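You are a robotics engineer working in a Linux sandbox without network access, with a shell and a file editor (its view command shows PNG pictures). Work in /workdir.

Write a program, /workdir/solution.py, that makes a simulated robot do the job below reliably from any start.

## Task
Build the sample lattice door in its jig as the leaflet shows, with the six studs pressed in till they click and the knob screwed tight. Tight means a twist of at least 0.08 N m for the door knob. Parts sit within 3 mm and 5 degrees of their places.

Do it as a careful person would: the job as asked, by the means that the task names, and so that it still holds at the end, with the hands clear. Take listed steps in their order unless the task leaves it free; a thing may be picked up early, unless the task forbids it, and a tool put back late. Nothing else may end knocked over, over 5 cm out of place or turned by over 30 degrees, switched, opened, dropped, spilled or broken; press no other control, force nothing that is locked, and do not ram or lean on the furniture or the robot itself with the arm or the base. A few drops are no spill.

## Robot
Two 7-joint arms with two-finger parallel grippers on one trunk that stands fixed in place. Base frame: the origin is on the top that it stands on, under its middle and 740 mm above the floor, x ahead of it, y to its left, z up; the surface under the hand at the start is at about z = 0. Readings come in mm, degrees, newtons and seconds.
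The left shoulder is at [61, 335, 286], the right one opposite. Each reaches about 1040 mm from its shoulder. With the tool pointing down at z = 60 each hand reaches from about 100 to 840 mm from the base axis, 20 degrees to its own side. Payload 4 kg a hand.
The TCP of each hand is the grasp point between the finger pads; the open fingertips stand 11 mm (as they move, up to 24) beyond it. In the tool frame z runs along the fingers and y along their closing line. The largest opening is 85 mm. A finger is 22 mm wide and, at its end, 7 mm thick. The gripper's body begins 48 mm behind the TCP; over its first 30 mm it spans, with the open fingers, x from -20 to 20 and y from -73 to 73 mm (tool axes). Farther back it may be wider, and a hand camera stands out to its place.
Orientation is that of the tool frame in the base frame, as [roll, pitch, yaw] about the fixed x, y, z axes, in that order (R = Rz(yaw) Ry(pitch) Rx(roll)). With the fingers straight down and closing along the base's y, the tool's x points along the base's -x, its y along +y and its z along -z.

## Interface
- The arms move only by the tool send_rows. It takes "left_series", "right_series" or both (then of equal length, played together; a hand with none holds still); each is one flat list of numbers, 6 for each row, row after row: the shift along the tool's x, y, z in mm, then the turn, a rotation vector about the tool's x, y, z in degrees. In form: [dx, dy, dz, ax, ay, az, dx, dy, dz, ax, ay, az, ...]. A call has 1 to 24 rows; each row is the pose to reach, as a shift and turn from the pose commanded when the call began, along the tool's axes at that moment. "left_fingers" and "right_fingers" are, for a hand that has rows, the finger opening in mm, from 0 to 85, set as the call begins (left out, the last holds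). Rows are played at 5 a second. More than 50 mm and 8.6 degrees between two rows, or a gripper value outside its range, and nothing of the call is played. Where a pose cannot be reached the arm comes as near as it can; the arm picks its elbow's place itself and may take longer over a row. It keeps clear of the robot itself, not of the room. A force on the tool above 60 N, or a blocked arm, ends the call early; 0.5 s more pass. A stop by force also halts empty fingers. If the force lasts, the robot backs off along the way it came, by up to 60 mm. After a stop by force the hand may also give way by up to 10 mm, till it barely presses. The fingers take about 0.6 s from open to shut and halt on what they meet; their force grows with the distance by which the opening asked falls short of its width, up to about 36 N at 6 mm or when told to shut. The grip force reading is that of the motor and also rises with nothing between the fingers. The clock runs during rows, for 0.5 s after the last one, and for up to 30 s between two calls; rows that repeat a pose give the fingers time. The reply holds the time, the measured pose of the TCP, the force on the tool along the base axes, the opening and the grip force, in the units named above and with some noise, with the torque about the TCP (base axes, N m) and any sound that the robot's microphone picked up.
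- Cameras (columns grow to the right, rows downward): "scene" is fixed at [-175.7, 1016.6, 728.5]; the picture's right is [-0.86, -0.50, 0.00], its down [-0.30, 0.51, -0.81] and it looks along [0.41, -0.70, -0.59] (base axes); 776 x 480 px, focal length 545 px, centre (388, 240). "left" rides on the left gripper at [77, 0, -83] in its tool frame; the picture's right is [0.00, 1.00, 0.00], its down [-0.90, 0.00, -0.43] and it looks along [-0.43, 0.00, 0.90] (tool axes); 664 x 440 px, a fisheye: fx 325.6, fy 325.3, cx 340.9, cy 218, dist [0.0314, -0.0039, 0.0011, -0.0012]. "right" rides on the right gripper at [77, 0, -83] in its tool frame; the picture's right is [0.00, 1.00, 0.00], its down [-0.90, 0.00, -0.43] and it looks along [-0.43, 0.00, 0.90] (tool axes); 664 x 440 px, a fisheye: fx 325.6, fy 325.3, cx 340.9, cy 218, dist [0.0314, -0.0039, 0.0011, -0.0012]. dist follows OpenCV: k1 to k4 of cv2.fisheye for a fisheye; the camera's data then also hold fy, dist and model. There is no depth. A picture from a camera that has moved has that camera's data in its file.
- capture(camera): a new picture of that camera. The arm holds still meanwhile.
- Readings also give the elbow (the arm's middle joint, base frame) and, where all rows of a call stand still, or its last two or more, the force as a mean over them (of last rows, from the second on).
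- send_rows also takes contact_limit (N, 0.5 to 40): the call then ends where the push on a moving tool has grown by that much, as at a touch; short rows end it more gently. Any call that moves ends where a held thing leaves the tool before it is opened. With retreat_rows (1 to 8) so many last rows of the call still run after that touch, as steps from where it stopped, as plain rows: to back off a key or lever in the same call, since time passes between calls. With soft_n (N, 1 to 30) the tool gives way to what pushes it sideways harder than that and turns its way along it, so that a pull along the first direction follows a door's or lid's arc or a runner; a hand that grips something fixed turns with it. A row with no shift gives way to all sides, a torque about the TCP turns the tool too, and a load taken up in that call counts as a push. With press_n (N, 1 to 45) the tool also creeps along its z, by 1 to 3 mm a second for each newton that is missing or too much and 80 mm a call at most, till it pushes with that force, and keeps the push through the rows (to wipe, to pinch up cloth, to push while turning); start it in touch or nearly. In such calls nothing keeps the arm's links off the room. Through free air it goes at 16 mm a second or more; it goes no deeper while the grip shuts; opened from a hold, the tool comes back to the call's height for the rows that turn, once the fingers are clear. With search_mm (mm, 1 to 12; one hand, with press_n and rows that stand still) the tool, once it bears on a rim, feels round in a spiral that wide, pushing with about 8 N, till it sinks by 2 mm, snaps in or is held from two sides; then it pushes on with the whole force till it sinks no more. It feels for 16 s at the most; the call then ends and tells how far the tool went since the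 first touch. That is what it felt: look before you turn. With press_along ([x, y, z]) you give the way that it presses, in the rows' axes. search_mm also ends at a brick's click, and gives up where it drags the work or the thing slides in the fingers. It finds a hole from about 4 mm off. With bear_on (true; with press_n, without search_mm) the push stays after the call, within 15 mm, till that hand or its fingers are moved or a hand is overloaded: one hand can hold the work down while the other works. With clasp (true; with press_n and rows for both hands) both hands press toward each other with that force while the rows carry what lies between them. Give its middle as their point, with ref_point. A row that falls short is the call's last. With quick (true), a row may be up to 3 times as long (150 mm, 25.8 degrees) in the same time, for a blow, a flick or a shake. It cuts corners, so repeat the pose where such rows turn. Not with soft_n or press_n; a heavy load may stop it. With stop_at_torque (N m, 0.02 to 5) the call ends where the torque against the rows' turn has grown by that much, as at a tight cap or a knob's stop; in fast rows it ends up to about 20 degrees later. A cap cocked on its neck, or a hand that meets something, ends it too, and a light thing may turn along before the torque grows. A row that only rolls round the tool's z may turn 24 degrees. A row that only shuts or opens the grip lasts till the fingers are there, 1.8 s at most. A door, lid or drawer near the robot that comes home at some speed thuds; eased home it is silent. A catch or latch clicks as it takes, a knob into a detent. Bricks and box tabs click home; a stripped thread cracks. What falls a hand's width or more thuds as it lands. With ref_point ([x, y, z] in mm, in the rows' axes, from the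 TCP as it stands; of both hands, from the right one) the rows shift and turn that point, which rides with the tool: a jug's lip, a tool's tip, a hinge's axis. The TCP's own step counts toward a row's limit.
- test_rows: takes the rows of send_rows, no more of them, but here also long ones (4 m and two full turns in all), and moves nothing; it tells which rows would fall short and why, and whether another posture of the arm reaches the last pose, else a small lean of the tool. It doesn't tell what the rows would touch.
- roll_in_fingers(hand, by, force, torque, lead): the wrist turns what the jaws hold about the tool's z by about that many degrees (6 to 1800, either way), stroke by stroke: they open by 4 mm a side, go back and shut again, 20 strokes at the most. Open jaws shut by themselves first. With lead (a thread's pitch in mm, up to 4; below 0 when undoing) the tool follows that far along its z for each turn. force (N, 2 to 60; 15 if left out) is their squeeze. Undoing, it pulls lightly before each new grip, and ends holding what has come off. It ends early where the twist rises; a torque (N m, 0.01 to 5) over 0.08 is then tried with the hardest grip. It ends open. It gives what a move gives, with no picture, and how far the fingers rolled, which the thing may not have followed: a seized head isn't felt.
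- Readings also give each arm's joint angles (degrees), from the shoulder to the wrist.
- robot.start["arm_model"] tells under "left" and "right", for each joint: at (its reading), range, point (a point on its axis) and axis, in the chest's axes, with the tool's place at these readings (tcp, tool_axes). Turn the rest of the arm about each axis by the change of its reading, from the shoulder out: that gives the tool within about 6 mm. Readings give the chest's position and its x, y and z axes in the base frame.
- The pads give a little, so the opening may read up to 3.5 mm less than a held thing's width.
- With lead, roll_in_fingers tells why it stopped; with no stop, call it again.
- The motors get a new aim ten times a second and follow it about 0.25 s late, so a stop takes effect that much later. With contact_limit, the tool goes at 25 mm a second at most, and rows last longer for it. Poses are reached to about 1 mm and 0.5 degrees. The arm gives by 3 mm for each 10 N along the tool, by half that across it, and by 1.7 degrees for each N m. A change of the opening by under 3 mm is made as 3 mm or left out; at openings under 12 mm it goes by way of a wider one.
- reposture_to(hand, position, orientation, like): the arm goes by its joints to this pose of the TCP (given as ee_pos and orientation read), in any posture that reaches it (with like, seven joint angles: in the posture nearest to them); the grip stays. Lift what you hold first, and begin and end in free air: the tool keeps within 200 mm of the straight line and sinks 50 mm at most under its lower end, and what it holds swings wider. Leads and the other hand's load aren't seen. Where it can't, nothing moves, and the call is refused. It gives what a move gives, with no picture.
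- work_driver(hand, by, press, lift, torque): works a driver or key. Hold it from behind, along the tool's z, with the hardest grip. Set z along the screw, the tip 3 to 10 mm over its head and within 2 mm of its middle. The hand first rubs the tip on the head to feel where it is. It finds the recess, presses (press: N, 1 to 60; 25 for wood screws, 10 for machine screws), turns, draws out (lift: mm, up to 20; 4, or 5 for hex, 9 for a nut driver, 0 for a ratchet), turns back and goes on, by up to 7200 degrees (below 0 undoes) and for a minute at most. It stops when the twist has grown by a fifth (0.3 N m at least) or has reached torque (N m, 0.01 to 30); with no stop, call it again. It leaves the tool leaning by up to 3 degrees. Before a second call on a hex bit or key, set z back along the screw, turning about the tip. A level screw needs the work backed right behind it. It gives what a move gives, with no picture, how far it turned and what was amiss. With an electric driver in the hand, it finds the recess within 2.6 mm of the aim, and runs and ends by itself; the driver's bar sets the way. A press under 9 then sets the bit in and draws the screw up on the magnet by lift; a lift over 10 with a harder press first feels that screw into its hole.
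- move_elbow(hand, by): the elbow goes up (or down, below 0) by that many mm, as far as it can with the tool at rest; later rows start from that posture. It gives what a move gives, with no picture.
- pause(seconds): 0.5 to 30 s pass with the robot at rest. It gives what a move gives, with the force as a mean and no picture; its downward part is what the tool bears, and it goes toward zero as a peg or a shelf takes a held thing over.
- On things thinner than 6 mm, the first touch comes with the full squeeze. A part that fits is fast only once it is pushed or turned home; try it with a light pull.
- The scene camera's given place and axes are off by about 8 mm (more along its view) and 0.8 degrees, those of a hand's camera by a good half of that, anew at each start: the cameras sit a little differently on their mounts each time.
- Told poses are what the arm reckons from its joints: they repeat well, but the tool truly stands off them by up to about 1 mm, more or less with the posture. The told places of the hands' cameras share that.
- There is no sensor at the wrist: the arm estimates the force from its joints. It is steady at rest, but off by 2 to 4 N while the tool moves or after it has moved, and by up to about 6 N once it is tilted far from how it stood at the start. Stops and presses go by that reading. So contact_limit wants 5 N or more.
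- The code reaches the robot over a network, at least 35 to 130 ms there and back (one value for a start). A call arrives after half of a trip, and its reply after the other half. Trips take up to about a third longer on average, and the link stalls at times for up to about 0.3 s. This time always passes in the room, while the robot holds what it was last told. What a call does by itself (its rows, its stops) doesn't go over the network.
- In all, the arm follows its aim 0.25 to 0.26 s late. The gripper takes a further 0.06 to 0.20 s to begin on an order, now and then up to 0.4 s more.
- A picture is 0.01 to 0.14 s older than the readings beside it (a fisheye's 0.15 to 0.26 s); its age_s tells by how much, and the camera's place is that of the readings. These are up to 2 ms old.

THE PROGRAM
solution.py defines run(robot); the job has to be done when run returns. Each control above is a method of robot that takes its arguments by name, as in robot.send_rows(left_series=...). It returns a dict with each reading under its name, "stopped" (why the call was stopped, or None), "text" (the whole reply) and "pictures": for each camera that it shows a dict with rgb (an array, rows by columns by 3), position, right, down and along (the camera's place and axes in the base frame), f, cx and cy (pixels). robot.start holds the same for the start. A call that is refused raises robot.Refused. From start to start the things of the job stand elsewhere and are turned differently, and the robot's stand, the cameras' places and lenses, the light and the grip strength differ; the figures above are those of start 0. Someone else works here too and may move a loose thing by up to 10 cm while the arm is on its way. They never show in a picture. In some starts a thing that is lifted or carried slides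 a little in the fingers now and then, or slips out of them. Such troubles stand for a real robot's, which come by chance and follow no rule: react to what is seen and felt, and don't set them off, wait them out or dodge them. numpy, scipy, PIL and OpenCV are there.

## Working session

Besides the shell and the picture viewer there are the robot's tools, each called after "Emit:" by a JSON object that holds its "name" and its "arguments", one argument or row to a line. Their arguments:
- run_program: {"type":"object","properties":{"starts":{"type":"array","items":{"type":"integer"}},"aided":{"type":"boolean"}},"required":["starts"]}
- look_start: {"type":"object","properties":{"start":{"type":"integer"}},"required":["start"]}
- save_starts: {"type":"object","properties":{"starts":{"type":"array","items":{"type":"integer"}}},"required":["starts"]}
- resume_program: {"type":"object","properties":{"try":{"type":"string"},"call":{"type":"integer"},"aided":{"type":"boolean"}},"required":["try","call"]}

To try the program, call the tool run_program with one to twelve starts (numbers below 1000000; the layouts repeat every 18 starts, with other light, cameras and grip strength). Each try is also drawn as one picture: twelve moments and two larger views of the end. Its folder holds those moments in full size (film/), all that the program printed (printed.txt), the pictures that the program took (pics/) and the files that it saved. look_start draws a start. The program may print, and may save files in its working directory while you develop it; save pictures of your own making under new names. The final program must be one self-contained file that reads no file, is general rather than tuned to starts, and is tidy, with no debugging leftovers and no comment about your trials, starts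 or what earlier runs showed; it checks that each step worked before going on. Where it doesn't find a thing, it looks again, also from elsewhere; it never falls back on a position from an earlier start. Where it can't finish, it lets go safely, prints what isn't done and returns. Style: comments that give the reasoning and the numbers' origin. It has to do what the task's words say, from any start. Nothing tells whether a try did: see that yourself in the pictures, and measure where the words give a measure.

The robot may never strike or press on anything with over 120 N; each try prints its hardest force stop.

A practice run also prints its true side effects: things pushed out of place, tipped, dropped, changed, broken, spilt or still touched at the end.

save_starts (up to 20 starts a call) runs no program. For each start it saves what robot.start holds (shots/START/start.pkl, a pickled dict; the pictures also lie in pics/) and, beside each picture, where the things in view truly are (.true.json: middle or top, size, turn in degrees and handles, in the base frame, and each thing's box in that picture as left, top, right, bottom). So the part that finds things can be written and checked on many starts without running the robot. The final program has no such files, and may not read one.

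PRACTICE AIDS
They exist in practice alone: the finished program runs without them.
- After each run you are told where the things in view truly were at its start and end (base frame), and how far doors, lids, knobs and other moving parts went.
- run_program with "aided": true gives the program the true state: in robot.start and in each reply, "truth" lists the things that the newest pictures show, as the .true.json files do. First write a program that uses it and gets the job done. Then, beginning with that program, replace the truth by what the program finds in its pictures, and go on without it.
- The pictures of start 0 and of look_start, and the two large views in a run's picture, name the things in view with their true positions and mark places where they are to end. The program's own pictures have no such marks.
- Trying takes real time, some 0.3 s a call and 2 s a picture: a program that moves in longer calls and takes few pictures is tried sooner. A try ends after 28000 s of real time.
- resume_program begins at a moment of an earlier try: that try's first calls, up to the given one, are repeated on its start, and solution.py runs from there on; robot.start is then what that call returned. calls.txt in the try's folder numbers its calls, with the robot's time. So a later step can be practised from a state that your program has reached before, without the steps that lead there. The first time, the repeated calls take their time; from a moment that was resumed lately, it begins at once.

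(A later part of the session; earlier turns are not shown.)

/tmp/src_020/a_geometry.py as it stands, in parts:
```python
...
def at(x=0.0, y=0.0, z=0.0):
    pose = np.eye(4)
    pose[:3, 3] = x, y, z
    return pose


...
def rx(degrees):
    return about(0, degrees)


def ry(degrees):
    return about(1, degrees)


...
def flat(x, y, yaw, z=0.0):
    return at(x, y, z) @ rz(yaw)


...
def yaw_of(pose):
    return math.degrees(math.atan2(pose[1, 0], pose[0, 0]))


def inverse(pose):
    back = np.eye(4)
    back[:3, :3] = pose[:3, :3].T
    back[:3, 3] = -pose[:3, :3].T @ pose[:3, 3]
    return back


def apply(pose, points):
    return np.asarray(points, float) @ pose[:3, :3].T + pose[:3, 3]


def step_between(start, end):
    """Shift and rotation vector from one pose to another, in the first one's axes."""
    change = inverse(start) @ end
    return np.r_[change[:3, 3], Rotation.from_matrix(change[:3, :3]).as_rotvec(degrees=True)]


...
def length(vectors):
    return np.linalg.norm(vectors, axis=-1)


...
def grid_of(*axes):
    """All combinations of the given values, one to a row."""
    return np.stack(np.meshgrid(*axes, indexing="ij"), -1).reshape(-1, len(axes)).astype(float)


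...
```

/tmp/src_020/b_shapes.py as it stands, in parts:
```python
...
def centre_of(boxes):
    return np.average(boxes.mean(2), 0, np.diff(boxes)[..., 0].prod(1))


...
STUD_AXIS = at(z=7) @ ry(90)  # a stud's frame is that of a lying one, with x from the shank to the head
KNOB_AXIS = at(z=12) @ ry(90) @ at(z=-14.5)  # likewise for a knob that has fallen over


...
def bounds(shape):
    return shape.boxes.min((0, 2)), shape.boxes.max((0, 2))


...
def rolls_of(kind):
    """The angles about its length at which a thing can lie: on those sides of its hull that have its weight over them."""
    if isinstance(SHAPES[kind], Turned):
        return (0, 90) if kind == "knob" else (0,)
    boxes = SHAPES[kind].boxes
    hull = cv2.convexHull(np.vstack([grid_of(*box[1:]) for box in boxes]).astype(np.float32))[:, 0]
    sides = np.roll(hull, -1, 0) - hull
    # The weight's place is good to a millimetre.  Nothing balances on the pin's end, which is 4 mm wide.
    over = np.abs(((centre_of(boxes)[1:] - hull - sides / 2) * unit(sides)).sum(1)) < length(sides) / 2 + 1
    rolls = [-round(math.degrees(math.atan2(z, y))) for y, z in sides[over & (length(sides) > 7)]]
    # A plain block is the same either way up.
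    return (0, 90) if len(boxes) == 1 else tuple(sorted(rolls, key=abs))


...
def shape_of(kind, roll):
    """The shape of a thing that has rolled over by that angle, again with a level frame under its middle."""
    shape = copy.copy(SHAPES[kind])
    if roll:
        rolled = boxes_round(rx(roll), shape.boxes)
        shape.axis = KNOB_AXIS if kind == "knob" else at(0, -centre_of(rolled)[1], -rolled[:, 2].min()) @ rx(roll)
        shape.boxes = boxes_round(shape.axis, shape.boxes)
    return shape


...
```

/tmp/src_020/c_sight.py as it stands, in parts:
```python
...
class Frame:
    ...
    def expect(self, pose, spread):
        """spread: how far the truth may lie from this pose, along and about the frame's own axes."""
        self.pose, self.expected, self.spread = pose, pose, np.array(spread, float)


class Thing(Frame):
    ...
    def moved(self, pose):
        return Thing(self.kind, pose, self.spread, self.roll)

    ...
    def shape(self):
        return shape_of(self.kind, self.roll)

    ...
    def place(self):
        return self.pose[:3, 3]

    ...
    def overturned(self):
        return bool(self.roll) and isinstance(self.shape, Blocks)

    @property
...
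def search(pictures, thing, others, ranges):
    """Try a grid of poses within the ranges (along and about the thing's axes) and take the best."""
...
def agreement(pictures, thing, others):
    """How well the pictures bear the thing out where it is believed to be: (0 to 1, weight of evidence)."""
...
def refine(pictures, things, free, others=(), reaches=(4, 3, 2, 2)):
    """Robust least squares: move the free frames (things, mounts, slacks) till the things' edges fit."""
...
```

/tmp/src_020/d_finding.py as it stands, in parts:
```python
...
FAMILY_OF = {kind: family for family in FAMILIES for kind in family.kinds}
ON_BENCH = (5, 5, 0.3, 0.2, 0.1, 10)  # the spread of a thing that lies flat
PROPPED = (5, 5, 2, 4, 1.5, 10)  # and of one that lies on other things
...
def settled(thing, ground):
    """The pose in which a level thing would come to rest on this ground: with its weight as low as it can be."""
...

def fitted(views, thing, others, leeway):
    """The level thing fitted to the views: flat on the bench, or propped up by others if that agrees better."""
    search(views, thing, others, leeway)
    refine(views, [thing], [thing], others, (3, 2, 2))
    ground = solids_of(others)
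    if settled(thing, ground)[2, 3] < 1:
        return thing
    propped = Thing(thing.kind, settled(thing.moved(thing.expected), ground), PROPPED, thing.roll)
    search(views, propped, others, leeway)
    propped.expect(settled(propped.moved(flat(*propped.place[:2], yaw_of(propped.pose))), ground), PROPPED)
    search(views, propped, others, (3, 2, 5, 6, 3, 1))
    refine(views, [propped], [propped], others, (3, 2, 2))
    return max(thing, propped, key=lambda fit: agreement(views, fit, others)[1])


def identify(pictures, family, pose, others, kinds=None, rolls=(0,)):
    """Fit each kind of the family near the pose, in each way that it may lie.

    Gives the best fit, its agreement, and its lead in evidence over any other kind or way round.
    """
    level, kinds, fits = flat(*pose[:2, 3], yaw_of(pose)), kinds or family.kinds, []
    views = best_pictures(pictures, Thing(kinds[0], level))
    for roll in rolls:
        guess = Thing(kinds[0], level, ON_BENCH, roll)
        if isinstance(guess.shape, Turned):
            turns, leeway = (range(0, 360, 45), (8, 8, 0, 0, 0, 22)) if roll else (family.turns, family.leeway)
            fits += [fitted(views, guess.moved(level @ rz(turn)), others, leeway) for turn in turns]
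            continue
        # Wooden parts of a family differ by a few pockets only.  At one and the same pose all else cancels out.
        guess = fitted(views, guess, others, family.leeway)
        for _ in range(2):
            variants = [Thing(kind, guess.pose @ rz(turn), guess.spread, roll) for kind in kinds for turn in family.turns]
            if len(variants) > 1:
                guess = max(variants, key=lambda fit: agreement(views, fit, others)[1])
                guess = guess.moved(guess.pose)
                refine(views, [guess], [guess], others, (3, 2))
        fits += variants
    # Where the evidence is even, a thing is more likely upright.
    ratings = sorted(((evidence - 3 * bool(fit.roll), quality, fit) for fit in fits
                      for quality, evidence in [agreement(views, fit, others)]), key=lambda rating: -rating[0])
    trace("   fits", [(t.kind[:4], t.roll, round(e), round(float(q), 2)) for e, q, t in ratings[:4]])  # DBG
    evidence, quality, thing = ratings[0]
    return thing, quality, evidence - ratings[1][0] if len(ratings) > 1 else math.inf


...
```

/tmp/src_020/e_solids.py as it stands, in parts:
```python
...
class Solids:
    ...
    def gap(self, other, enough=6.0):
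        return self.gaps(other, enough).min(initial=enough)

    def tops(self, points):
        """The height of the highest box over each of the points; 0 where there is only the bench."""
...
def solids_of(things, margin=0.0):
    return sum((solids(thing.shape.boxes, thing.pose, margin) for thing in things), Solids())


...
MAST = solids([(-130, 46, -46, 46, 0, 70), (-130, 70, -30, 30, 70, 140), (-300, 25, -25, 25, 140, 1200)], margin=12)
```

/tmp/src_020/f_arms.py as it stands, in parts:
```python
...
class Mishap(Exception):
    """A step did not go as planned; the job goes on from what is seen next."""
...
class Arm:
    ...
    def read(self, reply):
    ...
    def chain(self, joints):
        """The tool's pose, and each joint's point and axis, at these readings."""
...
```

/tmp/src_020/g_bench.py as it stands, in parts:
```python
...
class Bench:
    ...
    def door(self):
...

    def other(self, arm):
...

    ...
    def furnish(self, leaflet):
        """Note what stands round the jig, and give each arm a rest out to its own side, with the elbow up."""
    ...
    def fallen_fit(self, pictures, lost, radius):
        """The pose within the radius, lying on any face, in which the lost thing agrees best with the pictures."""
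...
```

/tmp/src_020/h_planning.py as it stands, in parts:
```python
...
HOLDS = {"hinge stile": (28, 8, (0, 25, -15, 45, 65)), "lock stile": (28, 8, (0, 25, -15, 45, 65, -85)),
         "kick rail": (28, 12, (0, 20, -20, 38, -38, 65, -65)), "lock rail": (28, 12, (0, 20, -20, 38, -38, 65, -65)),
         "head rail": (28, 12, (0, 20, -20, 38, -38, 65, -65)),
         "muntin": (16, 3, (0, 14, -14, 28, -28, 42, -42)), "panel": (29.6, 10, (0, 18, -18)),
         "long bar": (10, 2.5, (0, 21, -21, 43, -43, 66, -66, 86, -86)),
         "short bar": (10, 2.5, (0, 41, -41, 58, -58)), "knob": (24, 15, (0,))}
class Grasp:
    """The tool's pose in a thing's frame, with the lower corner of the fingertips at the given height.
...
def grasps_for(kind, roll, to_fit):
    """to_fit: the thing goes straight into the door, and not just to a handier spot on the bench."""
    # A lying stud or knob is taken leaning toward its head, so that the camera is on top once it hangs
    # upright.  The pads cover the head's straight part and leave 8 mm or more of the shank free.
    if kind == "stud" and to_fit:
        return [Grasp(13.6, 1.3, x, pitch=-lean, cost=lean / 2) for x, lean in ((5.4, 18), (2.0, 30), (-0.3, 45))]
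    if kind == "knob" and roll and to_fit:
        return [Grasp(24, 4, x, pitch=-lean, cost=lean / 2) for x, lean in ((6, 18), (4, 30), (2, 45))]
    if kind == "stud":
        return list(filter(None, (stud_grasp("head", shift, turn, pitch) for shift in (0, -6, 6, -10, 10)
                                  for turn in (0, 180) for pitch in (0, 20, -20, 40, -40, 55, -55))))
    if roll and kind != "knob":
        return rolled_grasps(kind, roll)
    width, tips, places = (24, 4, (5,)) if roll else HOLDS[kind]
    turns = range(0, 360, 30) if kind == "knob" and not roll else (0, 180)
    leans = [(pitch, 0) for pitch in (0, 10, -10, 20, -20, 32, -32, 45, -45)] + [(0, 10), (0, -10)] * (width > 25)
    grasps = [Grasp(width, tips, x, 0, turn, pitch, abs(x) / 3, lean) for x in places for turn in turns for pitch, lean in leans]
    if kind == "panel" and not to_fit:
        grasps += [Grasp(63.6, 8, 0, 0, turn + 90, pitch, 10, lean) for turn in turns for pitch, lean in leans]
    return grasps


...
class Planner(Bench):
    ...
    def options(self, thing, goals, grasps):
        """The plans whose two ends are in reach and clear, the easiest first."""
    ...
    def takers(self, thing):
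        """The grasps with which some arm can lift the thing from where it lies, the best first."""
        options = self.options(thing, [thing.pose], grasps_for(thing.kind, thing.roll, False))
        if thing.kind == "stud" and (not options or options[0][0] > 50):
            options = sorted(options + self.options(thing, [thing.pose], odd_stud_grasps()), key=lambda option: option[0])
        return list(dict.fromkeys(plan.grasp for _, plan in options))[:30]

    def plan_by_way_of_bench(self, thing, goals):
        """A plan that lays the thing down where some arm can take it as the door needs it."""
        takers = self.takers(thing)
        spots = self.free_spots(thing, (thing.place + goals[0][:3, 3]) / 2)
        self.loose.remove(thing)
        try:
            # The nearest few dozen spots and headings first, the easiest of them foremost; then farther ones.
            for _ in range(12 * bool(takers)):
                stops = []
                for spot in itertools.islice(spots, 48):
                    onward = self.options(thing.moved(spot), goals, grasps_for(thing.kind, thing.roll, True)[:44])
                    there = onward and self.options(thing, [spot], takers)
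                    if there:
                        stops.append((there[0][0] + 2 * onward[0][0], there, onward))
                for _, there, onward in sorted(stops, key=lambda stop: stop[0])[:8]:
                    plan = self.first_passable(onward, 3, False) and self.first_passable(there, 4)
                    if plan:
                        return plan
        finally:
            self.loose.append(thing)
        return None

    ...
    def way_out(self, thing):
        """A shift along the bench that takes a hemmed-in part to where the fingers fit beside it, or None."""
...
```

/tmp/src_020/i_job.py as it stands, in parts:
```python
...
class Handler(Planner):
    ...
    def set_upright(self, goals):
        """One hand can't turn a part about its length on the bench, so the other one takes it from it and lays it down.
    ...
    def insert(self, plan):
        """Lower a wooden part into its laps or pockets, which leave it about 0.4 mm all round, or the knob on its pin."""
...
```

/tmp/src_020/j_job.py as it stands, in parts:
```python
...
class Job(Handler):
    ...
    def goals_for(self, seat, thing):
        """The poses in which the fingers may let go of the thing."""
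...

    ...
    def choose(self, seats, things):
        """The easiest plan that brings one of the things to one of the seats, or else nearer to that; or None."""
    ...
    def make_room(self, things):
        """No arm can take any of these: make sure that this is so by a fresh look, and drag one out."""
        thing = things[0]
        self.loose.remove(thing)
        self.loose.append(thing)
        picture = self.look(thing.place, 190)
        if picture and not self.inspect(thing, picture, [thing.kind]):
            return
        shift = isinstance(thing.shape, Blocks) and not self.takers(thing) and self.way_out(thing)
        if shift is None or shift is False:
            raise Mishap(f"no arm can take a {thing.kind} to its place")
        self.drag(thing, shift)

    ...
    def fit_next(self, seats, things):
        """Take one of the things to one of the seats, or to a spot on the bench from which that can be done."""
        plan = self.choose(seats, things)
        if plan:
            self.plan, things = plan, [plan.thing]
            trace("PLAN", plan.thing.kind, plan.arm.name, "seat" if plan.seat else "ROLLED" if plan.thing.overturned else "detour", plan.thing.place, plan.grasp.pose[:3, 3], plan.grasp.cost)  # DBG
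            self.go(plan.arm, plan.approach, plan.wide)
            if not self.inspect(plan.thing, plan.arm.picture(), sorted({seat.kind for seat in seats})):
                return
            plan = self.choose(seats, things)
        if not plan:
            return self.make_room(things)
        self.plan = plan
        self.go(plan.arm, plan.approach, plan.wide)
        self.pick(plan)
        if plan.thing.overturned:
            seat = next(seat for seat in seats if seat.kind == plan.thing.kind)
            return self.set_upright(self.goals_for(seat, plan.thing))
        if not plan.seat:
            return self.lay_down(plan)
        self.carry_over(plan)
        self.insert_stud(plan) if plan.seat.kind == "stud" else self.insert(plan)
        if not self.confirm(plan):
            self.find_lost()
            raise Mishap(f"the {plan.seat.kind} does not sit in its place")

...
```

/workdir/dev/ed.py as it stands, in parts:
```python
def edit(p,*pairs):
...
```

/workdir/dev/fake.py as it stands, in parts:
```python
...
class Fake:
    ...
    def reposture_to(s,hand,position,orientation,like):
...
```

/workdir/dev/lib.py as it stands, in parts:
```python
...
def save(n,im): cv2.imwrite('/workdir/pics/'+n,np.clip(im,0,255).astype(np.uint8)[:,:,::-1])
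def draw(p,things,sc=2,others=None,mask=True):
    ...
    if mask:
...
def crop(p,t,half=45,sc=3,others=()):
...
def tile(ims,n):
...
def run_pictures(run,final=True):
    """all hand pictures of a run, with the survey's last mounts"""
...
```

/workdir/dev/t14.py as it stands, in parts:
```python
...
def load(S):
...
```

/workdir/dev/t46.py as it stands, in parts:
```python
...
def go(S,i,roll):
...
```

```bash
cd /workdir/dev && cat > t51.py <<'E'
# how a fallen knob lies
from lib import *
sol.trace=lambda *a:None
P=run_pictures('020_start20'); ims=[]
for ns,pose in (((109,110,111),flat(345.6,-254.4,71.9)),((120,121,122,123),flat(170,260.5,-32.2))):
    ps=[P[n-1]() for n in ns]
    for p in ps: p.slack.expect(at(),(1,1,1,.2,.2,.2))
    best=None
    for tilt in (0,-10,-20,-30):
        t=Thing('knob',pose@at(z=12)@ry(tilt)@at(z=-12),(5,5,3,0,15,10),90); search(ps,t,(),(4,4,0,0,0,10)); refine(ps,[t],[t],(),(4,3,2,2,2))
        print(tilt,step_between(pose,t.pose),agreement(ps,t,()))
        if best is None or agreement(ps,t,())[1]>agreement(ps,best,())[1]: best=t
    for p in ps:
        ims.append(crop(p,best,28,6))
save('p.png',tile(ims,4))
E
python3 t51.py
```

```text
0 [  3.6  -0.5   1.9  -0.  -17.7  -2.3] (0.7136735551946602, np.float64(85.31920701294757))
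-10 [  3.7  -0.5   1.9   0.2 -17.9  -2.3] (0.7137507409309574, np.float64(85.34020153322038))
-20 [  3.7  -0.4   1.9   0.4 -18.1  -2.3] (0.7148739724295144, np.float64(85.64572050082792))
-30 [  3.8  -0.4   1.9   0.6 -18.4  -2.3] (0.7151965481482581, np.float64(86.04865764447445))
0 [  5.1   0.7   1.8  -0.  -20.6   3.2] (0.7616298092237649, np.float64(112.46687066859087))
-10 [  5.2   0.7   1.8  -0.3 -20.8   3.1] (0.7614057381044658, np.float64(112.75859028859335))
-20 [  5.2   0.6   1.8  -0.5 -20.9   3.1] (0.7607339104307957, np.float64(113.27044787526987))
-30 [  5.3   0.6   1.8  -0.8 -21.1   3. ] (0.7604821180304736, np.float64(112.8309029435382))
```

View /workdir/pics/p.png

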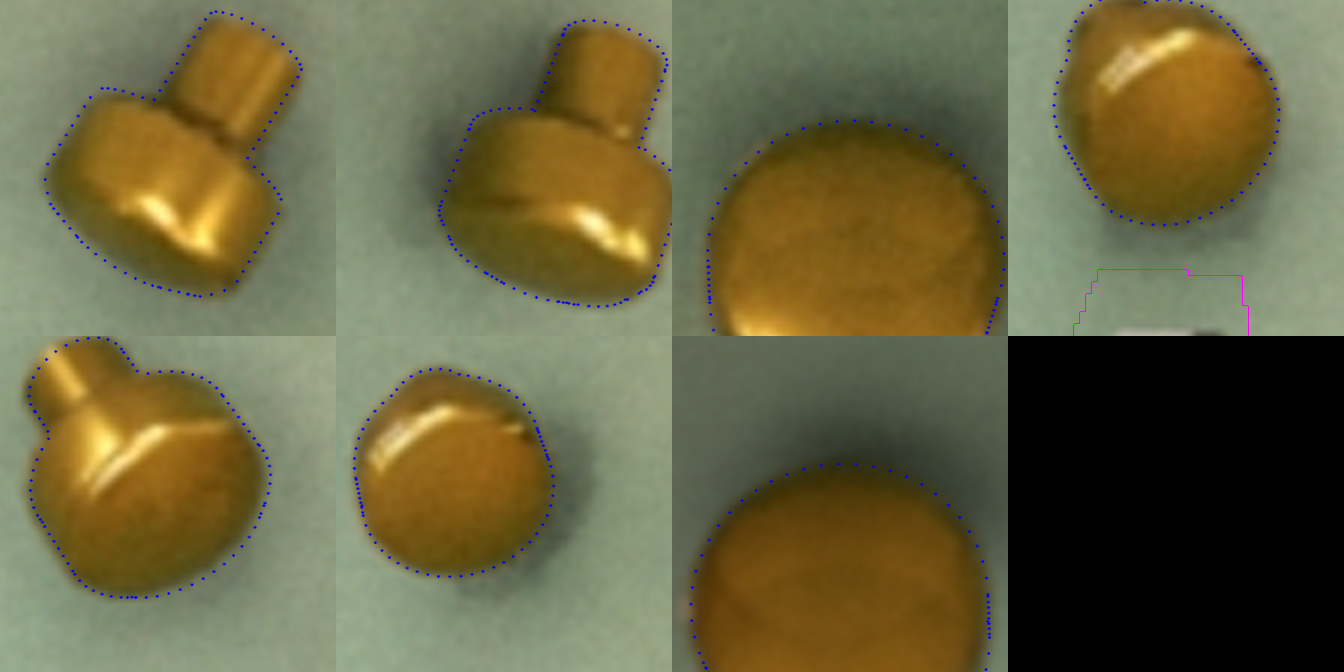

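```bash
cd /workdir/dev && cat > st.py <<'E'
import sys,re,glob,collections
import numpy as np
rows=collections.defaultdict(list)
for f in sorted(glob.glob('/workdir/runs/%s_*/log.txt'%sys.argv[1])):
    cur=None; s=f.split('start')[1].split('/')[0]
    for l in open(f):
        w=l.split()
        if 'PLAN' in w:
            k=' '.join(w[2:w.index('left') if 'left' in w else w.index('right')]); cur=[s,w[0],k,[],None]; rows[k].append(cur)
        elif cur and len(w)>2 and w[1] in('lowered','rubbed'): cur[3].append(w[1][0]+w[2])
        elif cur and len(w)>2 and w[1]=='gripped': cur[4]=(float(w[2]),[float(x) for x in re.findall(r'-?\d+\.\d*',l.split('[')[1])])
for k,v in rows.items():
    v=[r for r in v if r[3]]
    n=collections.Counter(len(r[3]) for r in v); print(k,len(v),sorted(n.items()))
    for r in v:
        if len(r[3])>2 or (r[4] and (abs(r[4][1][0])>2 or r[4][0]<.5)): print('    ',r[0],r[1],' '.join(r[3]),r[4])
E
python3 st.py 020; grep picture ../runs/020_start26/log.txt | awk '$1>1115 && $1<1136'; grep picture ../runs/020_start34/log.txt | awk '$1>1389 && $1<1420'
```

```text
stud 72 [(1, 65), (2, 5), (3, 1), (7, 1)]
     29 552.1 l5.98 l6.57 l0.59 None
     35 729.6 l6.16 l6.31 l6.27 l6.23 l6.41 l6.51 l-0.06 None
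lock stile 12 [(1, 4), (2, 8)]
     19 263.4 l3.45 r1.45 (0.43, [0.6, 0.3, 0.5, -0.1, 0.2, 0.4])
     30 219.2 l-1.81 (0.46, [-1.9, 0.7, 0.1, -0.1, 0.6, 0.4])
hinge stile 12 [(1, 7), (2, 5)]
head rail 11 [(1, 6), (2, 2), (4, 3)]
     26 398.6 l8.42 r6.42 l8.27 r-1.03 (0.76, [-0.8, -0.8, -0.0, -0.0, 0.3, 0.5])
     27 319.2 l3.24 r2.04 l5.11 r1.41 (0.68, [-0.4, -0.0, -0.0, -0.1, 0.3, -0.4])
     35 355.1 l6.8 r6.2 l3.38 r0.38 (0.76, [0.2, 0.6, -0.0, -0.1, 0.3, 0.0])
lock rail 12 [(1, 8), (2, 2), (3, 2)]
     18 417.1 l4.28 r3.58 l-0.34 (0.6, [-1.2, -0.3, 0.4, -0.1, -0.3, 0.0])
     21 398.8 l-0.88 (0.61, [-2.9, -0.6, 0.3, 0.3, 0.1, -0.0])
     31 426.0 l6.41 r4.41 l-0.41 (0.75, [-0.2, -1.1, 0.2, 0.5, 0.4, -0.1])
kick rail 13 [(1, 9), (2, 3), (9, 1)]
     18 485.0 l2.7 r2.4 l2.17 r2.17 l2.31 r1.71 l1.71 r0.81 r-1.23 (0.61, [-0.8, -0.1, -0.3, 0.2, 0.2, 0.0])
     21 451.5 l-0.48 (0.56, [-3.2, -0.7, 0.3, -0.3, 0.1, -0.1])
muntin 11 [(1, 4), (2, 7)]
     26 899.3 l5.17 r-0.33 (0.64, [-3.1, -0.5, 0.8, -0.0, -0.2, -0.2])
     35 910.9 l8.95 r0.05 (0.49, [2.2, 0.8, -0.1, 0.1, 0.3, -0.2])
panel 22 [(1, 16), (2, 6)]
     23 1002.1 l0.02 (0.55, [2.2, -0.3, 0.9, -0.1, -0.2, -0.1])
long bar 23 [(1, 14), (2, 7), (4, 1), (8, 1)]
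     20 980.9 l2.15 r-3.15 (0.6, [2.4, -0.6, -0.4, -0.1, -0.3, -0.0])
     21 1064.6 l-0.96 (0.61, [-2.6, 0.5, -0.1, -0.2, 0.1, -0.2])
     26 1046.9 l4.04 r3.94 l4.01 r-1.59 (0.53, [-1.7, -0.4, -0.2, -0.1, 0.2, 0.1])
     26 1113.2 l3.52 r3.42 l4.87 r4.67 l4.42 r4.42 l3.44 r3.24 (0.53, [-4.2, -0.2, 0.6, 0.0, 0.1, -0.6])
short bar 34 [(1, 19), (2, 13), (3, 1), (8, 1)]
     20 1070.0 l-1.37 (0.61, [3.2, -0.5, -0.1, 0.0, -0.1, 0.1])
     26 1254.3 l9.07 r-1.63 (0.56, [-2.1, -0.1, -0.3, 0.0, 0.1, -0.6])
     26 1350.6 l6.0 r5.8 l-1.84 (0.55, [-0.6, -0.1, -0.2, 0.1, 0.1, -0.1])
     34 1387.9 l5.92 r3.02 l7.42 r4.22 l4.45 r4.35 l7.49 r4.59 (0.61, [-0.0, -0.3, -0.0, -0.1, 0.1, -0.0])
knob 13 [(1, 7), (2, 4), (6, 1), (8, 1)]
     20 1226.6 l9.2 r9.0 l9.09 r8.89 l9.48 r3.58 None
     20 1403.8 l13.26 r8.26 l8.7 r8.7 l8.54 r8.64 l10.37 r4.27 None
1117.3   picture 101 right
1128.0   picture 102 right
1133.3   picture 103 right
1135.3   picture 104 right
1390.6   picture 112 right
1398.0   picture 113 right
1402.3   picture 114 right
1404.8   picture 115 right
1416.2   picture 116 right
1418.6   picture 117 right
```

```bash
cd /workdir && cat dev/ed.py && python3 - <<'E'
import sys; sys.path.insert(0,'/workdir/dev'); from ed import edit
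edit('src/b_shapes.py',
('''KNOB_AXIS = at(z=12) @ ry(90) @ at(z=-14.5)  # likewise for a knob that has fallen over
''','''KNOB_AXIS = at(z=1) @ ry(-20) @ at(z=12) @ ry(90) @ at(z=-14.5)  # a fallen knob rests on its rim and its stem's end
'''),
('''        return (0, 90) if kind == "knob" else (0,)
''','''        return (0, 90, 180) if kind == "knob" else (0,)
'''),
('''        shape.axis = KNOB_AXIS if kind == "knob" else at(0, -centre_of(rolled)[1], -rolled[:, 2].min()) @ rx(roll)
''','''        level = at(0, -centre_of(rolled)[1], -rolled[:, 2].min()) @ rx(roll)
        shape.axis = KNOB_AXIS if (kind, roll) == ("knob", 90) else level
'''))
edit('src/c_sight.py',
('''        return bool(self.roll) and isinstance(self.shape, Blocks)
''','''        """Whether it takes two hands to set it upright; one can do that with a knob on its side."""
        return bool(self.roll) and (self.kind, self.roll) != ("knob", 90)
'''))
edit('src/d_finding.py',
('''            turns, leeway = (range(0, 360, 45), (8, 8, 0, 0, 0, 22)) if roll else (family.turns, family.leeway)
''','''            turns, leeway = (range(0, 360, 45), (8, 8, 0, 0, 0, 22)) if roll == 90 else (family.turns, family.leeway)
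'''))
edit('src/h_planning.py',
('''    if kind == "knob" and roll and to_fit:
        return [Grasp(24, 4, x, pitch=-lean, cost=lean / 2) for x, lean in ((6, 18), (4, 30), (2, 45))]
''','''    if kind == "knob" and roll == 90 and to_fit:
        return [Grasp(24, 2, -3, pitch=-lean) for lean in (10, 20, 32, 45)]
'''),
('''    width, tips, places = (24, 4, (5,)) if roll else HOLDS[kind]
    turns = range(0, 360, 30) if kind == "knob" and not roll else (0, 180)
''','''    # A fallen knob is taken by its head, or by its stem if that sticks up.
    width, tips, places = {0: HOLDS[kind], 90: (24, 4, (0,)), 180: (12, 21, (0,))}[roll]
    turns = range(0, 360, 30) if kind == "knob" and roll != 90 else (0, 180)
'''),
('''        if thing.kind == "stud" and (not options or options[0][0] > 50):
''','''        if thing.kind == "stud" and (len(options) < 12 or options[0][0] > 50):
'''))
edit('src/j_job.py',
('''        shift = isinstance(thing.shape, Blocks) and not self.takers(thing) and self.way_out(thing)
        if shift is None or shift is False:
            raise Mishap(f"no arm can take a {thing.kind} to its place")
''','''        takers = self.takers(thing)
        shift = self.way_out(thing) if isinstance(thing.shape, Blocks) and not takers else None
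        if shift is None:
            # The next try is to weigh other grasps.
            self.setbacks.update(itertools.product(self.arms, takers))
            raise Mishap(f"no arm can take a {thing.kind} to its place")
'''))
E
cat dev/t46.py dev/t45.py dev/s_roll.py; python3 - <<'E'
import pickle,numpy as np,collections
P=collections.defaultdict(list)
for s in range(18):
    st=pickle.load(open(f'/workdir/states/{s}.pk','rb')); B=np.linalg.inv(st['jig'])
    for k,T in st['loose']: P[k].append((B@T)[:2,3])
    print(s,(B@st['leaflet'])[:2,3].round(),end=' ')
print()
for k,v in P.items(): v=np.array(v); print(k,len(v),v.min(0).round(),v.max(0).round())
E
```

```text
def edit(p,*pairs):
    p='/workdir/'+p; s=open(p).read()
    for a,b in pairs:
        if isinstance(a,tuple):
            i=s.index(a[0]); j=s.index(a[1],i) if a[1] else len(s); s=s[:i]+b+s[j:]
        else:
            assert s.count(a)==1,(p,a,s.count(a)); s=s.replace(a,b)
    open(p,'w').write(s)
# dry run of hand-overs
from fake import *
sol.trace=sol.trace_move=sol.dump=lambda *a:None
Arm.picture=lambda s:None; sol.agreement=lambda *a:(1,1); sol.search=sol.refine=lambda *a:None
def go(S,i,roll):
    st=pickle.load(open(f'../states/{S}.pk','rb')); r=Fake(S); j=Job(r); t=time.time()
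    j.jig=Thing('jig',st['jig']); j.furnish(st['leaflet']); j.loose=[Thing(k,T,ON_BENCH) for k,T in st['loose']]
    for a in j.arms: r.reposture_to(a.name,0,0,a.rest); a.read(r.now); a.aim=a.pose; a.parked=True
    th=j.loose[i]; th.roll=roll; th.handled=True; j.find_lost=lambda:print('FIND LOST')
    s='%2d %-11s %4d %s'%(S,th.kind,roll,th.place[:2].round())
    seats=[x for x in itertools.chain(*j.steps) if x.kind==th.kind][:1]; j.inspect=lambda *a:True; out=[]
    lean=lambda T:round(math.degrees(math.acos(np.clip(-T[2,2],-1,1))))
    def pick(p,old=j.pick): r.next=p.grasp.width; out.append('pick %s %d x%d'%(p.arm.name[0],lean(p.pick),p.grasp.pose[0,3])); old(p)
    def ho(a,b,old=j.hand_over): r.next=b.grasp.width; out.append('%s yaw %d lean %d/%d x%d'%(b.thing.place.round(),yaw_of(b.thing.pose),lean(a.place),lean(b.pick),b.grasp.pose[0,3])); old(a,b)
    def mr(things): raise Mishap('make room %s'%(j.way_out(th) is not None))
    j.pick=pick; j.hand_over=ho; j.make_room=mr
    def send(old=r.send_rows,**k):
        for h in HANDS:
            if k.get(h+'_fingers')==0: k[h+'_fingers']=r.next
        return old(**k)
    r.send_rows=send; c=r.now['clock']
    try: j.fit_next(seats,[th]); out.append('-> %s'%j.loose[-1].place[:2].round())
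    except Mishap as e: out.append('FAIL '+str(e))
    return s+' '+' | '.join(out)+' %d s, cpu %d'%(r.now['clock']-c,time.time()-t)
if __name__=='__main__':
    rng=np.random.default_rng(int(sys.argv[1]))
    for n in range(int(sys.argv[2])):
        S=int(rng.choice([int(f.split('/')[-1][:-3]) for f in glob.glob('../states/*.pk')])); st=pickle.load(open(f'../states/{S}.pk','rb'))
        i=rng.choice([i for i,(k,T) in enumerate(st['loose']) if k not in('stud','knob','rack')]); roll=int(rng.choice(rolls_of(st['loose'][i][0])[1:]))
        print(go(S,i,roll),flush=True)
from lib import *
from fake import Fake
sol.trace=lambda *a:None
print({k:rolls_of(k) for k in STOCK})
def test(run,ns,kind,place,radius):
    P=run_pictures(run); st=pickle.load(open(f'../runs/{run}/state.pk','rb')); j=Job(Fake(0)); j.jig=Thing('jig',st['jig'])
    j.loose=[Thing(k,T) for k,T in st['loose'] if k!=kind] if 'stile' in kind else []
    pics=[P[n-1]() for n in ns]; lost=Thing(kind,at(*place)); lost.handled=True; t=time.time()
    th,q=j.fallen_fit(pics,lost,radius); print(run,th.roll,th.place,yaw_of(th.pose),round(q,2),round(time.time()-t))
    r=identify(pics,FAMILY_OF[kind],th.pose,j.things,[kind],lost.rolls); print('  again',r[0].roll,r[0].place,r[1:])
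    return [draw(p,[th],1,j.things) for p in pics]
ims=test('018_start13',(30,31),'lock stile',(373,156,55),80)+test('018_start5',(144,145),'short bar',(81,595,55),80)+test('018_start9',(241,242),'short bar',(434,168,55),80)
save('p.png',tile(ims,2))

_ST["cap"] = 620
def _roll(job, thing, roll):
    global grasps_for
    kind = thing.kind
    for n in range(2):
        job.ways = {}; plan = job.first_passable(job.options(thing, [thing.pose], grasps_for(kind, 0, True)))
        job.go(plan.arm, plan.approach, plan.wide)
        if not n and not job.inspect(thing, plan.arm.picture(), list(FAMILY_OF[kind].kinds)): raise Mishap("moved")
    kind = thing.kind; roll = rolls_of(kind)[1:][roll % (len(rolls_of(kind)) - 1)]; trace("TEST", kind, roll)
    job.pick(plan); axis = shape_of(kind, roll).axis; own = {}
    for g in rolled_grasps(kind, roll):
        h = copy.copy(g); h.pose = h.taking = inverse(axis) @ g.pose; own[h] = g
    old = grasps_for; grasps_for = lambda *a: list(own)
    try: plans = job.plan_to_hand_over(job.held)
    finally: grasps_for = old
    trace("HAND-OVER test", plans[1].pick[:3, 3])
    job.hand_over(*plans); g = own[plans[1].grasp]; taker = plans[1].arm
    t = Thing(kind, taker.pose @ inverse(g.pose), roll=roll); t.handled = True
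    job.held = Plan(taker, t, g, g.width + 12, t.pose); job.put_aside(job.held)
    if t in job.loose: job.loose.remove(t); job.lost = t; job.find_lost()
def _build(job):
    job.persist(lambda: job.surveyed, job.first_survey, 3); dump(job)
    rng = np.random.default_rng(int(abs(job.robot.start["left_ee_pos"][0] * 10) + abs(job.robot.start["right_ee_pos"][1] * 10)))
    for kind in rng.choice(["lock stile", "lock stile", "hinge stile", "kick rail", "lock rail", "head rail", "muntin", "panel", "long bar", "short bar", "short bar"], 2, False):
        try: _roll(job, next(t for t in job.loose if t.kind in FAMILY_OF[kind].kinds), int(rng.integers(12)))
        except Exception as e: trace("TEST FAILED", traceback.format_exc()[-300:]); job.recover()
        rolled = lambda: [t for t in job.loose if t.overturned]
        job.persist(lambda: not rolled() and not job.lost, lambda: job.find_lost() if job.lost else job.fit_next([s for s in itertools.chain(*job.steps) if s.kind == rolled()[0].kind], rolled()[:1]), 4)
        t = job.loose[-1]; job.inspect(t, job.look(t.place, 190), [t.kind]); trace("RESULT", t.kind, t.roll)
Job.build = _build
0 [  0. 210.] 1 [ 14. 199.] 2 [  6. 207.] 3 [ 19. 217.] 4 [-26. 203.] 5 [ 53. 214.] 6 [  1. 206.] 7 [-84. 208.] 8 [ 22. 216.] 9 [ 16. 217.] 10 [ 14. 218.] 11 [-18. 211.] 12 [ 74. 211.] 13 [  4. 207.] 14 [ 20. 210.] 15 [ 45. 205.] 16 [ 23. 215.] 17 [ 17. 209.] 
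lock stile 18 [168. 134.] [244. 175.]
hinge stile 18 [-424.  154.] [-175.  266.]
rack 18 [-339.  103.] [-332.  104.]
head rail 19 [-482. -235.] [-224.   54.]
kick rail 18 [-487. -203.] [-306.  120.]
lock rail 17 [-485. -160.] [-168.  165.]
panel 36 [ 320. -229.] [540. 230.]
muntin 18 [-499. -243.] [-260.  235.]
long bar 36 [  20. -132.] [516. 265.]
short bar 54 [  -9. -272.] [514. 254.]
stud 108 [-495. -278.] [ 72. 321.]
knob 18 [ 199. -242.] [526. 209.]
```

```bash
cd /workdir/dev && cat > t52.py <<'E'
# Monte Carlo: can a thing at a random free place be taken?
from fake import *
sol.trace=sol.trace_move=sol.dump=lambda *a:None
def setup(S,step):
    st=pickle.load(open(f'../states/{S}.pk','rb')); r=Fake(S); j=Job(r)
    j.jig=Thing('jig',st['jig']); j.furnish(st['leaflet']); j.loose=[Thing(k,T,ON_BENCH) for k,T in st['loose']]
    for a in j.arms: r.reposture_to(a.name,0,0,a.rest); a.read(r.now); a.aim=a.pose; a.parked=True
    for seats in j.steps[:step]:
        for s in seats:
            j.loose.remove(next(t for t in j.loose if t.kind in FAMILY_OF[s.kind].kinds))
            s.thing=Thing(s.kind,j.door@s.pose@(inverse(STUD_AXIS) if s.kind=='stud' else at())); j.fitted.append(s.thing)
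    j.due=j.steps[step]; return j,st
def near(j,t,st):
    fix=MAST+j.arms[0].column+j.arms[1].column; b=solids_of([t]); L=Thing('leaflet',st['leaflet'])
    return dict(r=min(length(t.place[:2]-a.shoulder[:2]) for a in j.arms),col=b.gap(fix,300),room=b.gap(j.room,300),jig=b.gap(solids_of([j.jig]),300),things=b.gap(solids_of(o for o in j.loose if o is not t),300))
if __name__=='__main__':
  if sys.argv[1]=='stat':
    R={}
    for S in range(18):
        j,st=setup(S,0)
        for t in j.loose:
            if t.kind!='rack': R.setdefault(t.kind.split()[-1],[]).append(list(near(j,t,st).values()))
    for k,v in R.items(): v=np.sort(np.array(v),0); print(k,'r',v[[0,1,-2,-1],0].round(),'col/room/jig/things',v[:3,1:].T.round().tolist())
  else:
    rng=np.random.default_rng(int(sys.argv[1])); steps=[int(x) for x in sys.argv[3].split(',')]
    for n in range(int(sys.argv[2])):
        S,step=int(rng.integers(18)),int(rng.choice(steps)); j,st=setup(S,step); seat=j.due[rng.integers(len(j.due))]
        t=next(t for t in j.loose if t.kind in FAMILY_OF[seat.kind].kinds); t.kind=seat.kind
        while True:
            x=rng.uniform(-510,100) if step<4 else rng.uniform(-50,550); t.pose=j.jig.pose@flat(x,rng.uniform(-290,335),rng.uniform(0,360)); d=near(j,t,st)
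            a,b,_=apply(inverse(st['leaflet']),t.place); hard=min(d['col'],d['room'],d['jig'],d['things']*2,d['r']-200,690-d['r'])
            if not(abs(a)<225 and b>0) and d['col']>10 and d['room']>8 and d['jig']>8 and d['things']>10 and 130<d['r']<690 and (hard<45 or rng.random()<.1): break
        t0=time.time(); p=j.choose([seat],[t]); res='seat' if p and p.seat else 'detour' if p else 'DRAG' if step not in(2,7) and not j.takers(t) and j.way_out(t) is not None else 'FAIL %d'%len(j.takers(t))
        print(res,S,step,j.due.index(seat),t.kind,'(%.1f,%.1f,%.1f)'%(*t.place[:2],yaw_of(t.pose)),{k:round(v) for k,v in d.items()},'cpu',round(time.time()-t0),flush=True)
E
python3 t52.py stat; (timeout 540 python3 t52.py 1 400 2 > /tmp/mc1.txt & timeout 540 python3 t52.py 2 400 0,1,3,4,5,6,7 > /tmp/mc2.txt; wait); cut -d' ' -f1 /tmp/mc1.txt | sort | uniq -c;  cut -d' ' -f1 /tmp/mc2.txt | sort | uniq -c; grep -h -E "FAIL|DRAG" /tmp/mc1.txt /tmp/mc2.txt
```

```text
stile r [350. 397. 579. 598.] col/room/jig/things [[250.0, 271.0, 288.0], [-9.0, 4.0, 5.0], [18.0, 20.0, 21.0], [13.0, 14.0, 15.0]]
rail r [161. 178. 607. 679.] col/room/jig/things [[17.0, 28.0, 29.0], [11.0, 56.0, 62.0], [-0.0, 22.0, 23.0], [8.0, 12.0, 15.0]]
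panel r [110. 112. 423. 539.] col/room/jig/things [[6.0, 8.0, 19.0], [13.0, 14.0, 17.0], [92.0, 105.0, 118.0], [20.0, 21.0, 22.0]]
muntin r [112. 123. 665. 762.] col/room/jig/things [[40.0, 41.0, 52.0], [64.0, 65.0, 66.0], [63.0, 117.0, 149.0], [18.0, 19.0, 20.0]]
bar r [ 98. 109. 536. 555.] col/room/jig/things [[3.0, 13.0, 15.0], [9.0, 29.0, 33.0], [0.0, 4.0, 5.0], [16.0, 16.0, 17.0]]
stud r [100. 112. 767. 809.] col/room/jig/things [[28.0, 38.0, 40.0], [15.0, 16.0, 16.0], [-1.0, 0.0, 0.0], [8.0, 12.0, 13.0]]
knob r [177. 228. 538. 557.] col/room/jig/things [[12.0, 29.0, 90.0], [20.0, 26.0, 34.0], [2.0, 113.0, 117.0], [17.0, 21.0, 28.0]]
     38 detour
     51 seat
      3 DRAG
      8 detour
    271 seat
DRAG 6 3 0 muntin (439.4,285.5,81.2) {'r': 382, 'col': 300, 'room': 17, 'jig': 50, 'things': 164} cpu 1
DRAG 4 6 0 short bar (653.0,-520.3,30.7) {'r': 623, 'col': 300, 'room': 18, 'jig': 300, 'things': 86} cpu 1
DRAG 6 6 0 short bar (591.5,-252.0,36.2) {'r': 537, 'col': 300, 'room': 31, 'jig': 300, 'things': 110} cpu 1
```

```bash
cd /workdir/dev && sed -i "s/d\['col'\]>10 and d\['room'\]>8 and d\['jig'\]>8 and d\['things'\]>10 and 130<d\['r'\]<690 and (hard<45 or rng.random()<.1)/d['col']>(25 if step==2 else 5) and d['room']>12 and d['jig']>0 and d['things']>8 and 100<d['r']<(815 if step in(2,3) else 680) and (hard<20 or rng.random()<.05)/" t52.py && (nohup timeout 2400 python3 t52.py 3 900 2 > /tmp/mc3.txt 2>&1 &) ; sleep 5; cat > t53.py <<'E'
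from t46 import *
for S in map(int,sys.argv[1:]):
    st=pickle.load(open(f'../states/{S}.pk','rb')); i=[k for k,T in st['loose']].index('knob')
    print(go(S,i,180),flush=True)
E
timeout 400 python3 t53.py 0 5 10 17 2>&1 | tail
```

```text
 0 knob         180 [ 288. -318.] pick l 0 x0 | [460.   0. 130.] yaw 0 lean 90/90 x0 | FAIL there is no way to lay the knob down upright 42 s, cpu 47
/workdir/dev/t46.py:20: UserWarning: Gimbal lock detected. Setting third angle to zero since it is not possible to uniquely determine all angles.
  return old(**k)
 5 knob         180 [355. 125.] pick r 0 x0 | [380. 120. 280.] yaw 180 lean 90/90 x0 | FAIL there is no way to lay the knob down upright 40 s, cpu 77
10 knob         180 [532.  73.] pick r 0 x0 | [460. 120. 190.] yaw 180 lean 90/90 x0 | FAIL there is no way to lay the knob down upright 39 s, cpu 89
17 knob         180 [  83. -587.] pick r 10 x4 | [ 460. -120.  130.] yaw 180 lean 90/90 x0 | FAIL there is no way to lay the knob down upright 36 s, cpu 42
```

```bash
cd /workdir && python3 - <<'E'
import sys; sys.path.insert(0,'/workdir/dev'); from ed import edit
edit('src/j_job.py',
('''            return self.set_upright(self.goals_for(seat, plan.thing))
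''','''            return self.set_upright(self.goals_for(seat, Thing(seat.kind, plan.thing.pose)))
'''))
E
cd dev; timeout 400 python3 t53.py 0 5 10 17 2>&1 | grep knob
```

```text
 0 knob         180 [ 288. -318.] pick l 0 x0 | [460.   0. 130.] yaw 0 lean 90/90 x0 | -> [ 625. -179.] 56 s, cpu 3
 5 knob         180 [355. 125.] pick r 0 x0 | [380. 120. 280.] yaw 180 lean 90/90 x0 | -> [385. 141.] 55 s, cpu 3
10 knob         180 [532.  73.] pick r 0 x0 | [460. 120. 190.] yaw 180 lean 90/90 x0 | -> [484. 100.] 55 s, cpu 2
17 knob         180 [  83. -587.] pick r 10 x4 | [ 460. -120.  130.] yaw 180 lean 90/90 x0 | -> [544. 170.] 52 s, cpu 3
```

```bash
cd /workdir && python3 - <<'E'
import sys; sys.path.insert(0,'/workdir/dev'); from ed import edit
edit('src/d_finding.py',
(('def fitted(views, thing, others, leeway):','def identify('),
'''def leaning(thing, ground):
    """Poses in which a level part would lean sideways, if the ground is higher along one side than along the other."""
    low, high = bounds(thing.shape)
    left, right = (ground.tops(apply(thing.pose, grid_of(np.linspace(low[0], high[0], 25), (y,), (0,)))).max()
                   for y in (high[1] + 5, low[1] - 5))
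    edge, sense = (low[1], 1) if left > right else (high[1], -1)
    return [thing.pose @ at(0, edge, min(left, right)) @ rx(sense * angle) @ at(0, -edge)
            for angle in (16, 28, 40) if abs(left - right) > 6]


def fitted(views, thing, others, leeway, may_lean=False):
    """The level thing fitted to the views: flat on the bench, or propped up by others if that agrees better."""
    search(views, thing, others, leeway)
    refine(views, [thing], [thing], others, (3, 2, 2))
    ground, fits = solids_of(others), [thing]
    if settled(thing, ground)[2, 3] > 1:
        propped = Thing(thing.kind, settled(thing.moved(thing.expected), ground), PROPPED, thing.roll)
        search(views, propped, others, leeway)
        propped.expect(settled(propped.moved(flat(*propped.place[:2], yaw_of(propped.pose))), ground), PROPPED)
        fits.append(propped)
    for pose in leaning(thing.moved(thing.expected), ground) if may_lean else ():
        fits.append(Thing(thing.kind, pose, PROPPED, thing.roll))
        search(views, fits[-1], others, np.add(leeway, (0, 2, 4, 0, 0, 0)))
    for fit in fits[1:]:
        search(views, fit, others, (3, 2, 5, 6, 3, 1))
        refine(views, [fit], [fit], others, (3, 2, 2))
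    return max(fits, key=lambda fit: agreement(views, fit, others)[1]) if fits[1:] else thing


'''),
('''        guess = fitted(views, guess, others, family.leeway)
''','''        guess = fitted(views, guess, others, family.leeway, len(rolls) > 1)
'''))
E
cat > dev/t54.py <<'E'
from lib import *
from fake import Fake
sol.trace=lambda *a:None
def test(run,ns,kind,place,radius,fit=()):
    P=run_pictures(run); st=pickle.load(open(f'../runs/{run}/state.pk','rb')); j=Job(Fake(0)); j.jig=Thing('jig',st['jig']); j.furnish(st['leaflet'])
    j.loose=[Thing(k,T) for k,T in st['loose'] if k!=kind and k not in fit] if 'stile' in kind else []
    j.fitted=[Thing(s.kind,j.door@s.pose) for s in itertools.chain(*j.steps) if s.kind in fit]
    pics=[P[n-1]() for n in ns]; lost=Thing(kind,at(*place)); lost.handled=True; t=time.time()
    d=lambda th:'%4d %s %s'%(th.roll,th.place.round(1),Rotation.from_matrix(th.pose[:3,:3]).as_euler('xyz',degrees=True).round(1))
    th,q=j.fallen_fit(pics,lost,radius); print(run,ns,d(th),round(q,2),round(agreement(pics,th,j.things)[1]),'cpu',round(time.time()-t))
    for ps in [pics]+[[p] for p in pics]:
        r=identify(ps,FAMILY_OF[kind],th.pose,j.things,[kind],lost.rolls); print('     again',d(r[0]),np.round(r[1:],2),flush=True)
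    return [draw(p,[th],1,j.things) for p in pics]
if __name__=='__main__':
    H=('020_start30','hinge stile',(410,237,55),80)
    ims=test(H[0],(19,20),*H[1:])+test(H[0],(41,42),*H[1:],['lock stile'])+test(H[0],(63,64),*H[1:],['lock stile'])
    save('p.png',tile(ims,2))
E
cd dev; timeout 570 python3 t54.py
```

```text
020_start30 (19, 20)    0 [436.5 241.5   6.5] [-27.3  -0.2 -90. ] 0.68 116 cpu 69
     again    0 [436.5 241.5   6.5] [-27.3  -0.2 -90. ] [ 0.7 75.5]
     again    0 [437.  241.6   5.8] [-24.4  -0.4 -90. ] [ 0.6 45. ]
     again    0 [437.  241.2   7.7] [-26.9   0.4 -90.2] [ 0.7 28.9]
020_start30 (41, 42)    0 [436.1 241.8   5.1] [-24.2   0.4 -90.1] 0.64 73 cpu 175
     again    0 [436.1 241.8   5.1] [-24.2   0.4 -90.1] [ 0.6 65.9]
     again    0 [436.1 241.8   5.7] [-23.9   0.2 -90. ] [ 0.6 32.8]
     again    0 [436.2 241.9   4.9] [-24.5   0.4 -90.1] [ 0.6 36.4]
020_start30 (63, 64)    0 [435.7 241.3   5.6] [-25.4  -0.4 -90. ] 0.65 77 cpu 116
     again    0 [435.7 241.3   5.8] [-25.5  -0.3 -90.1] [ 0.7 56.1]
     again    0 [435.8 241.3   6.2] [-25.8  -0.2 -90. ] [ 0.7 31.1]
     again    0 [435.8 241.3   5.5] [-25.   -0.5 -90.1] [ 0.7 27. ]
```

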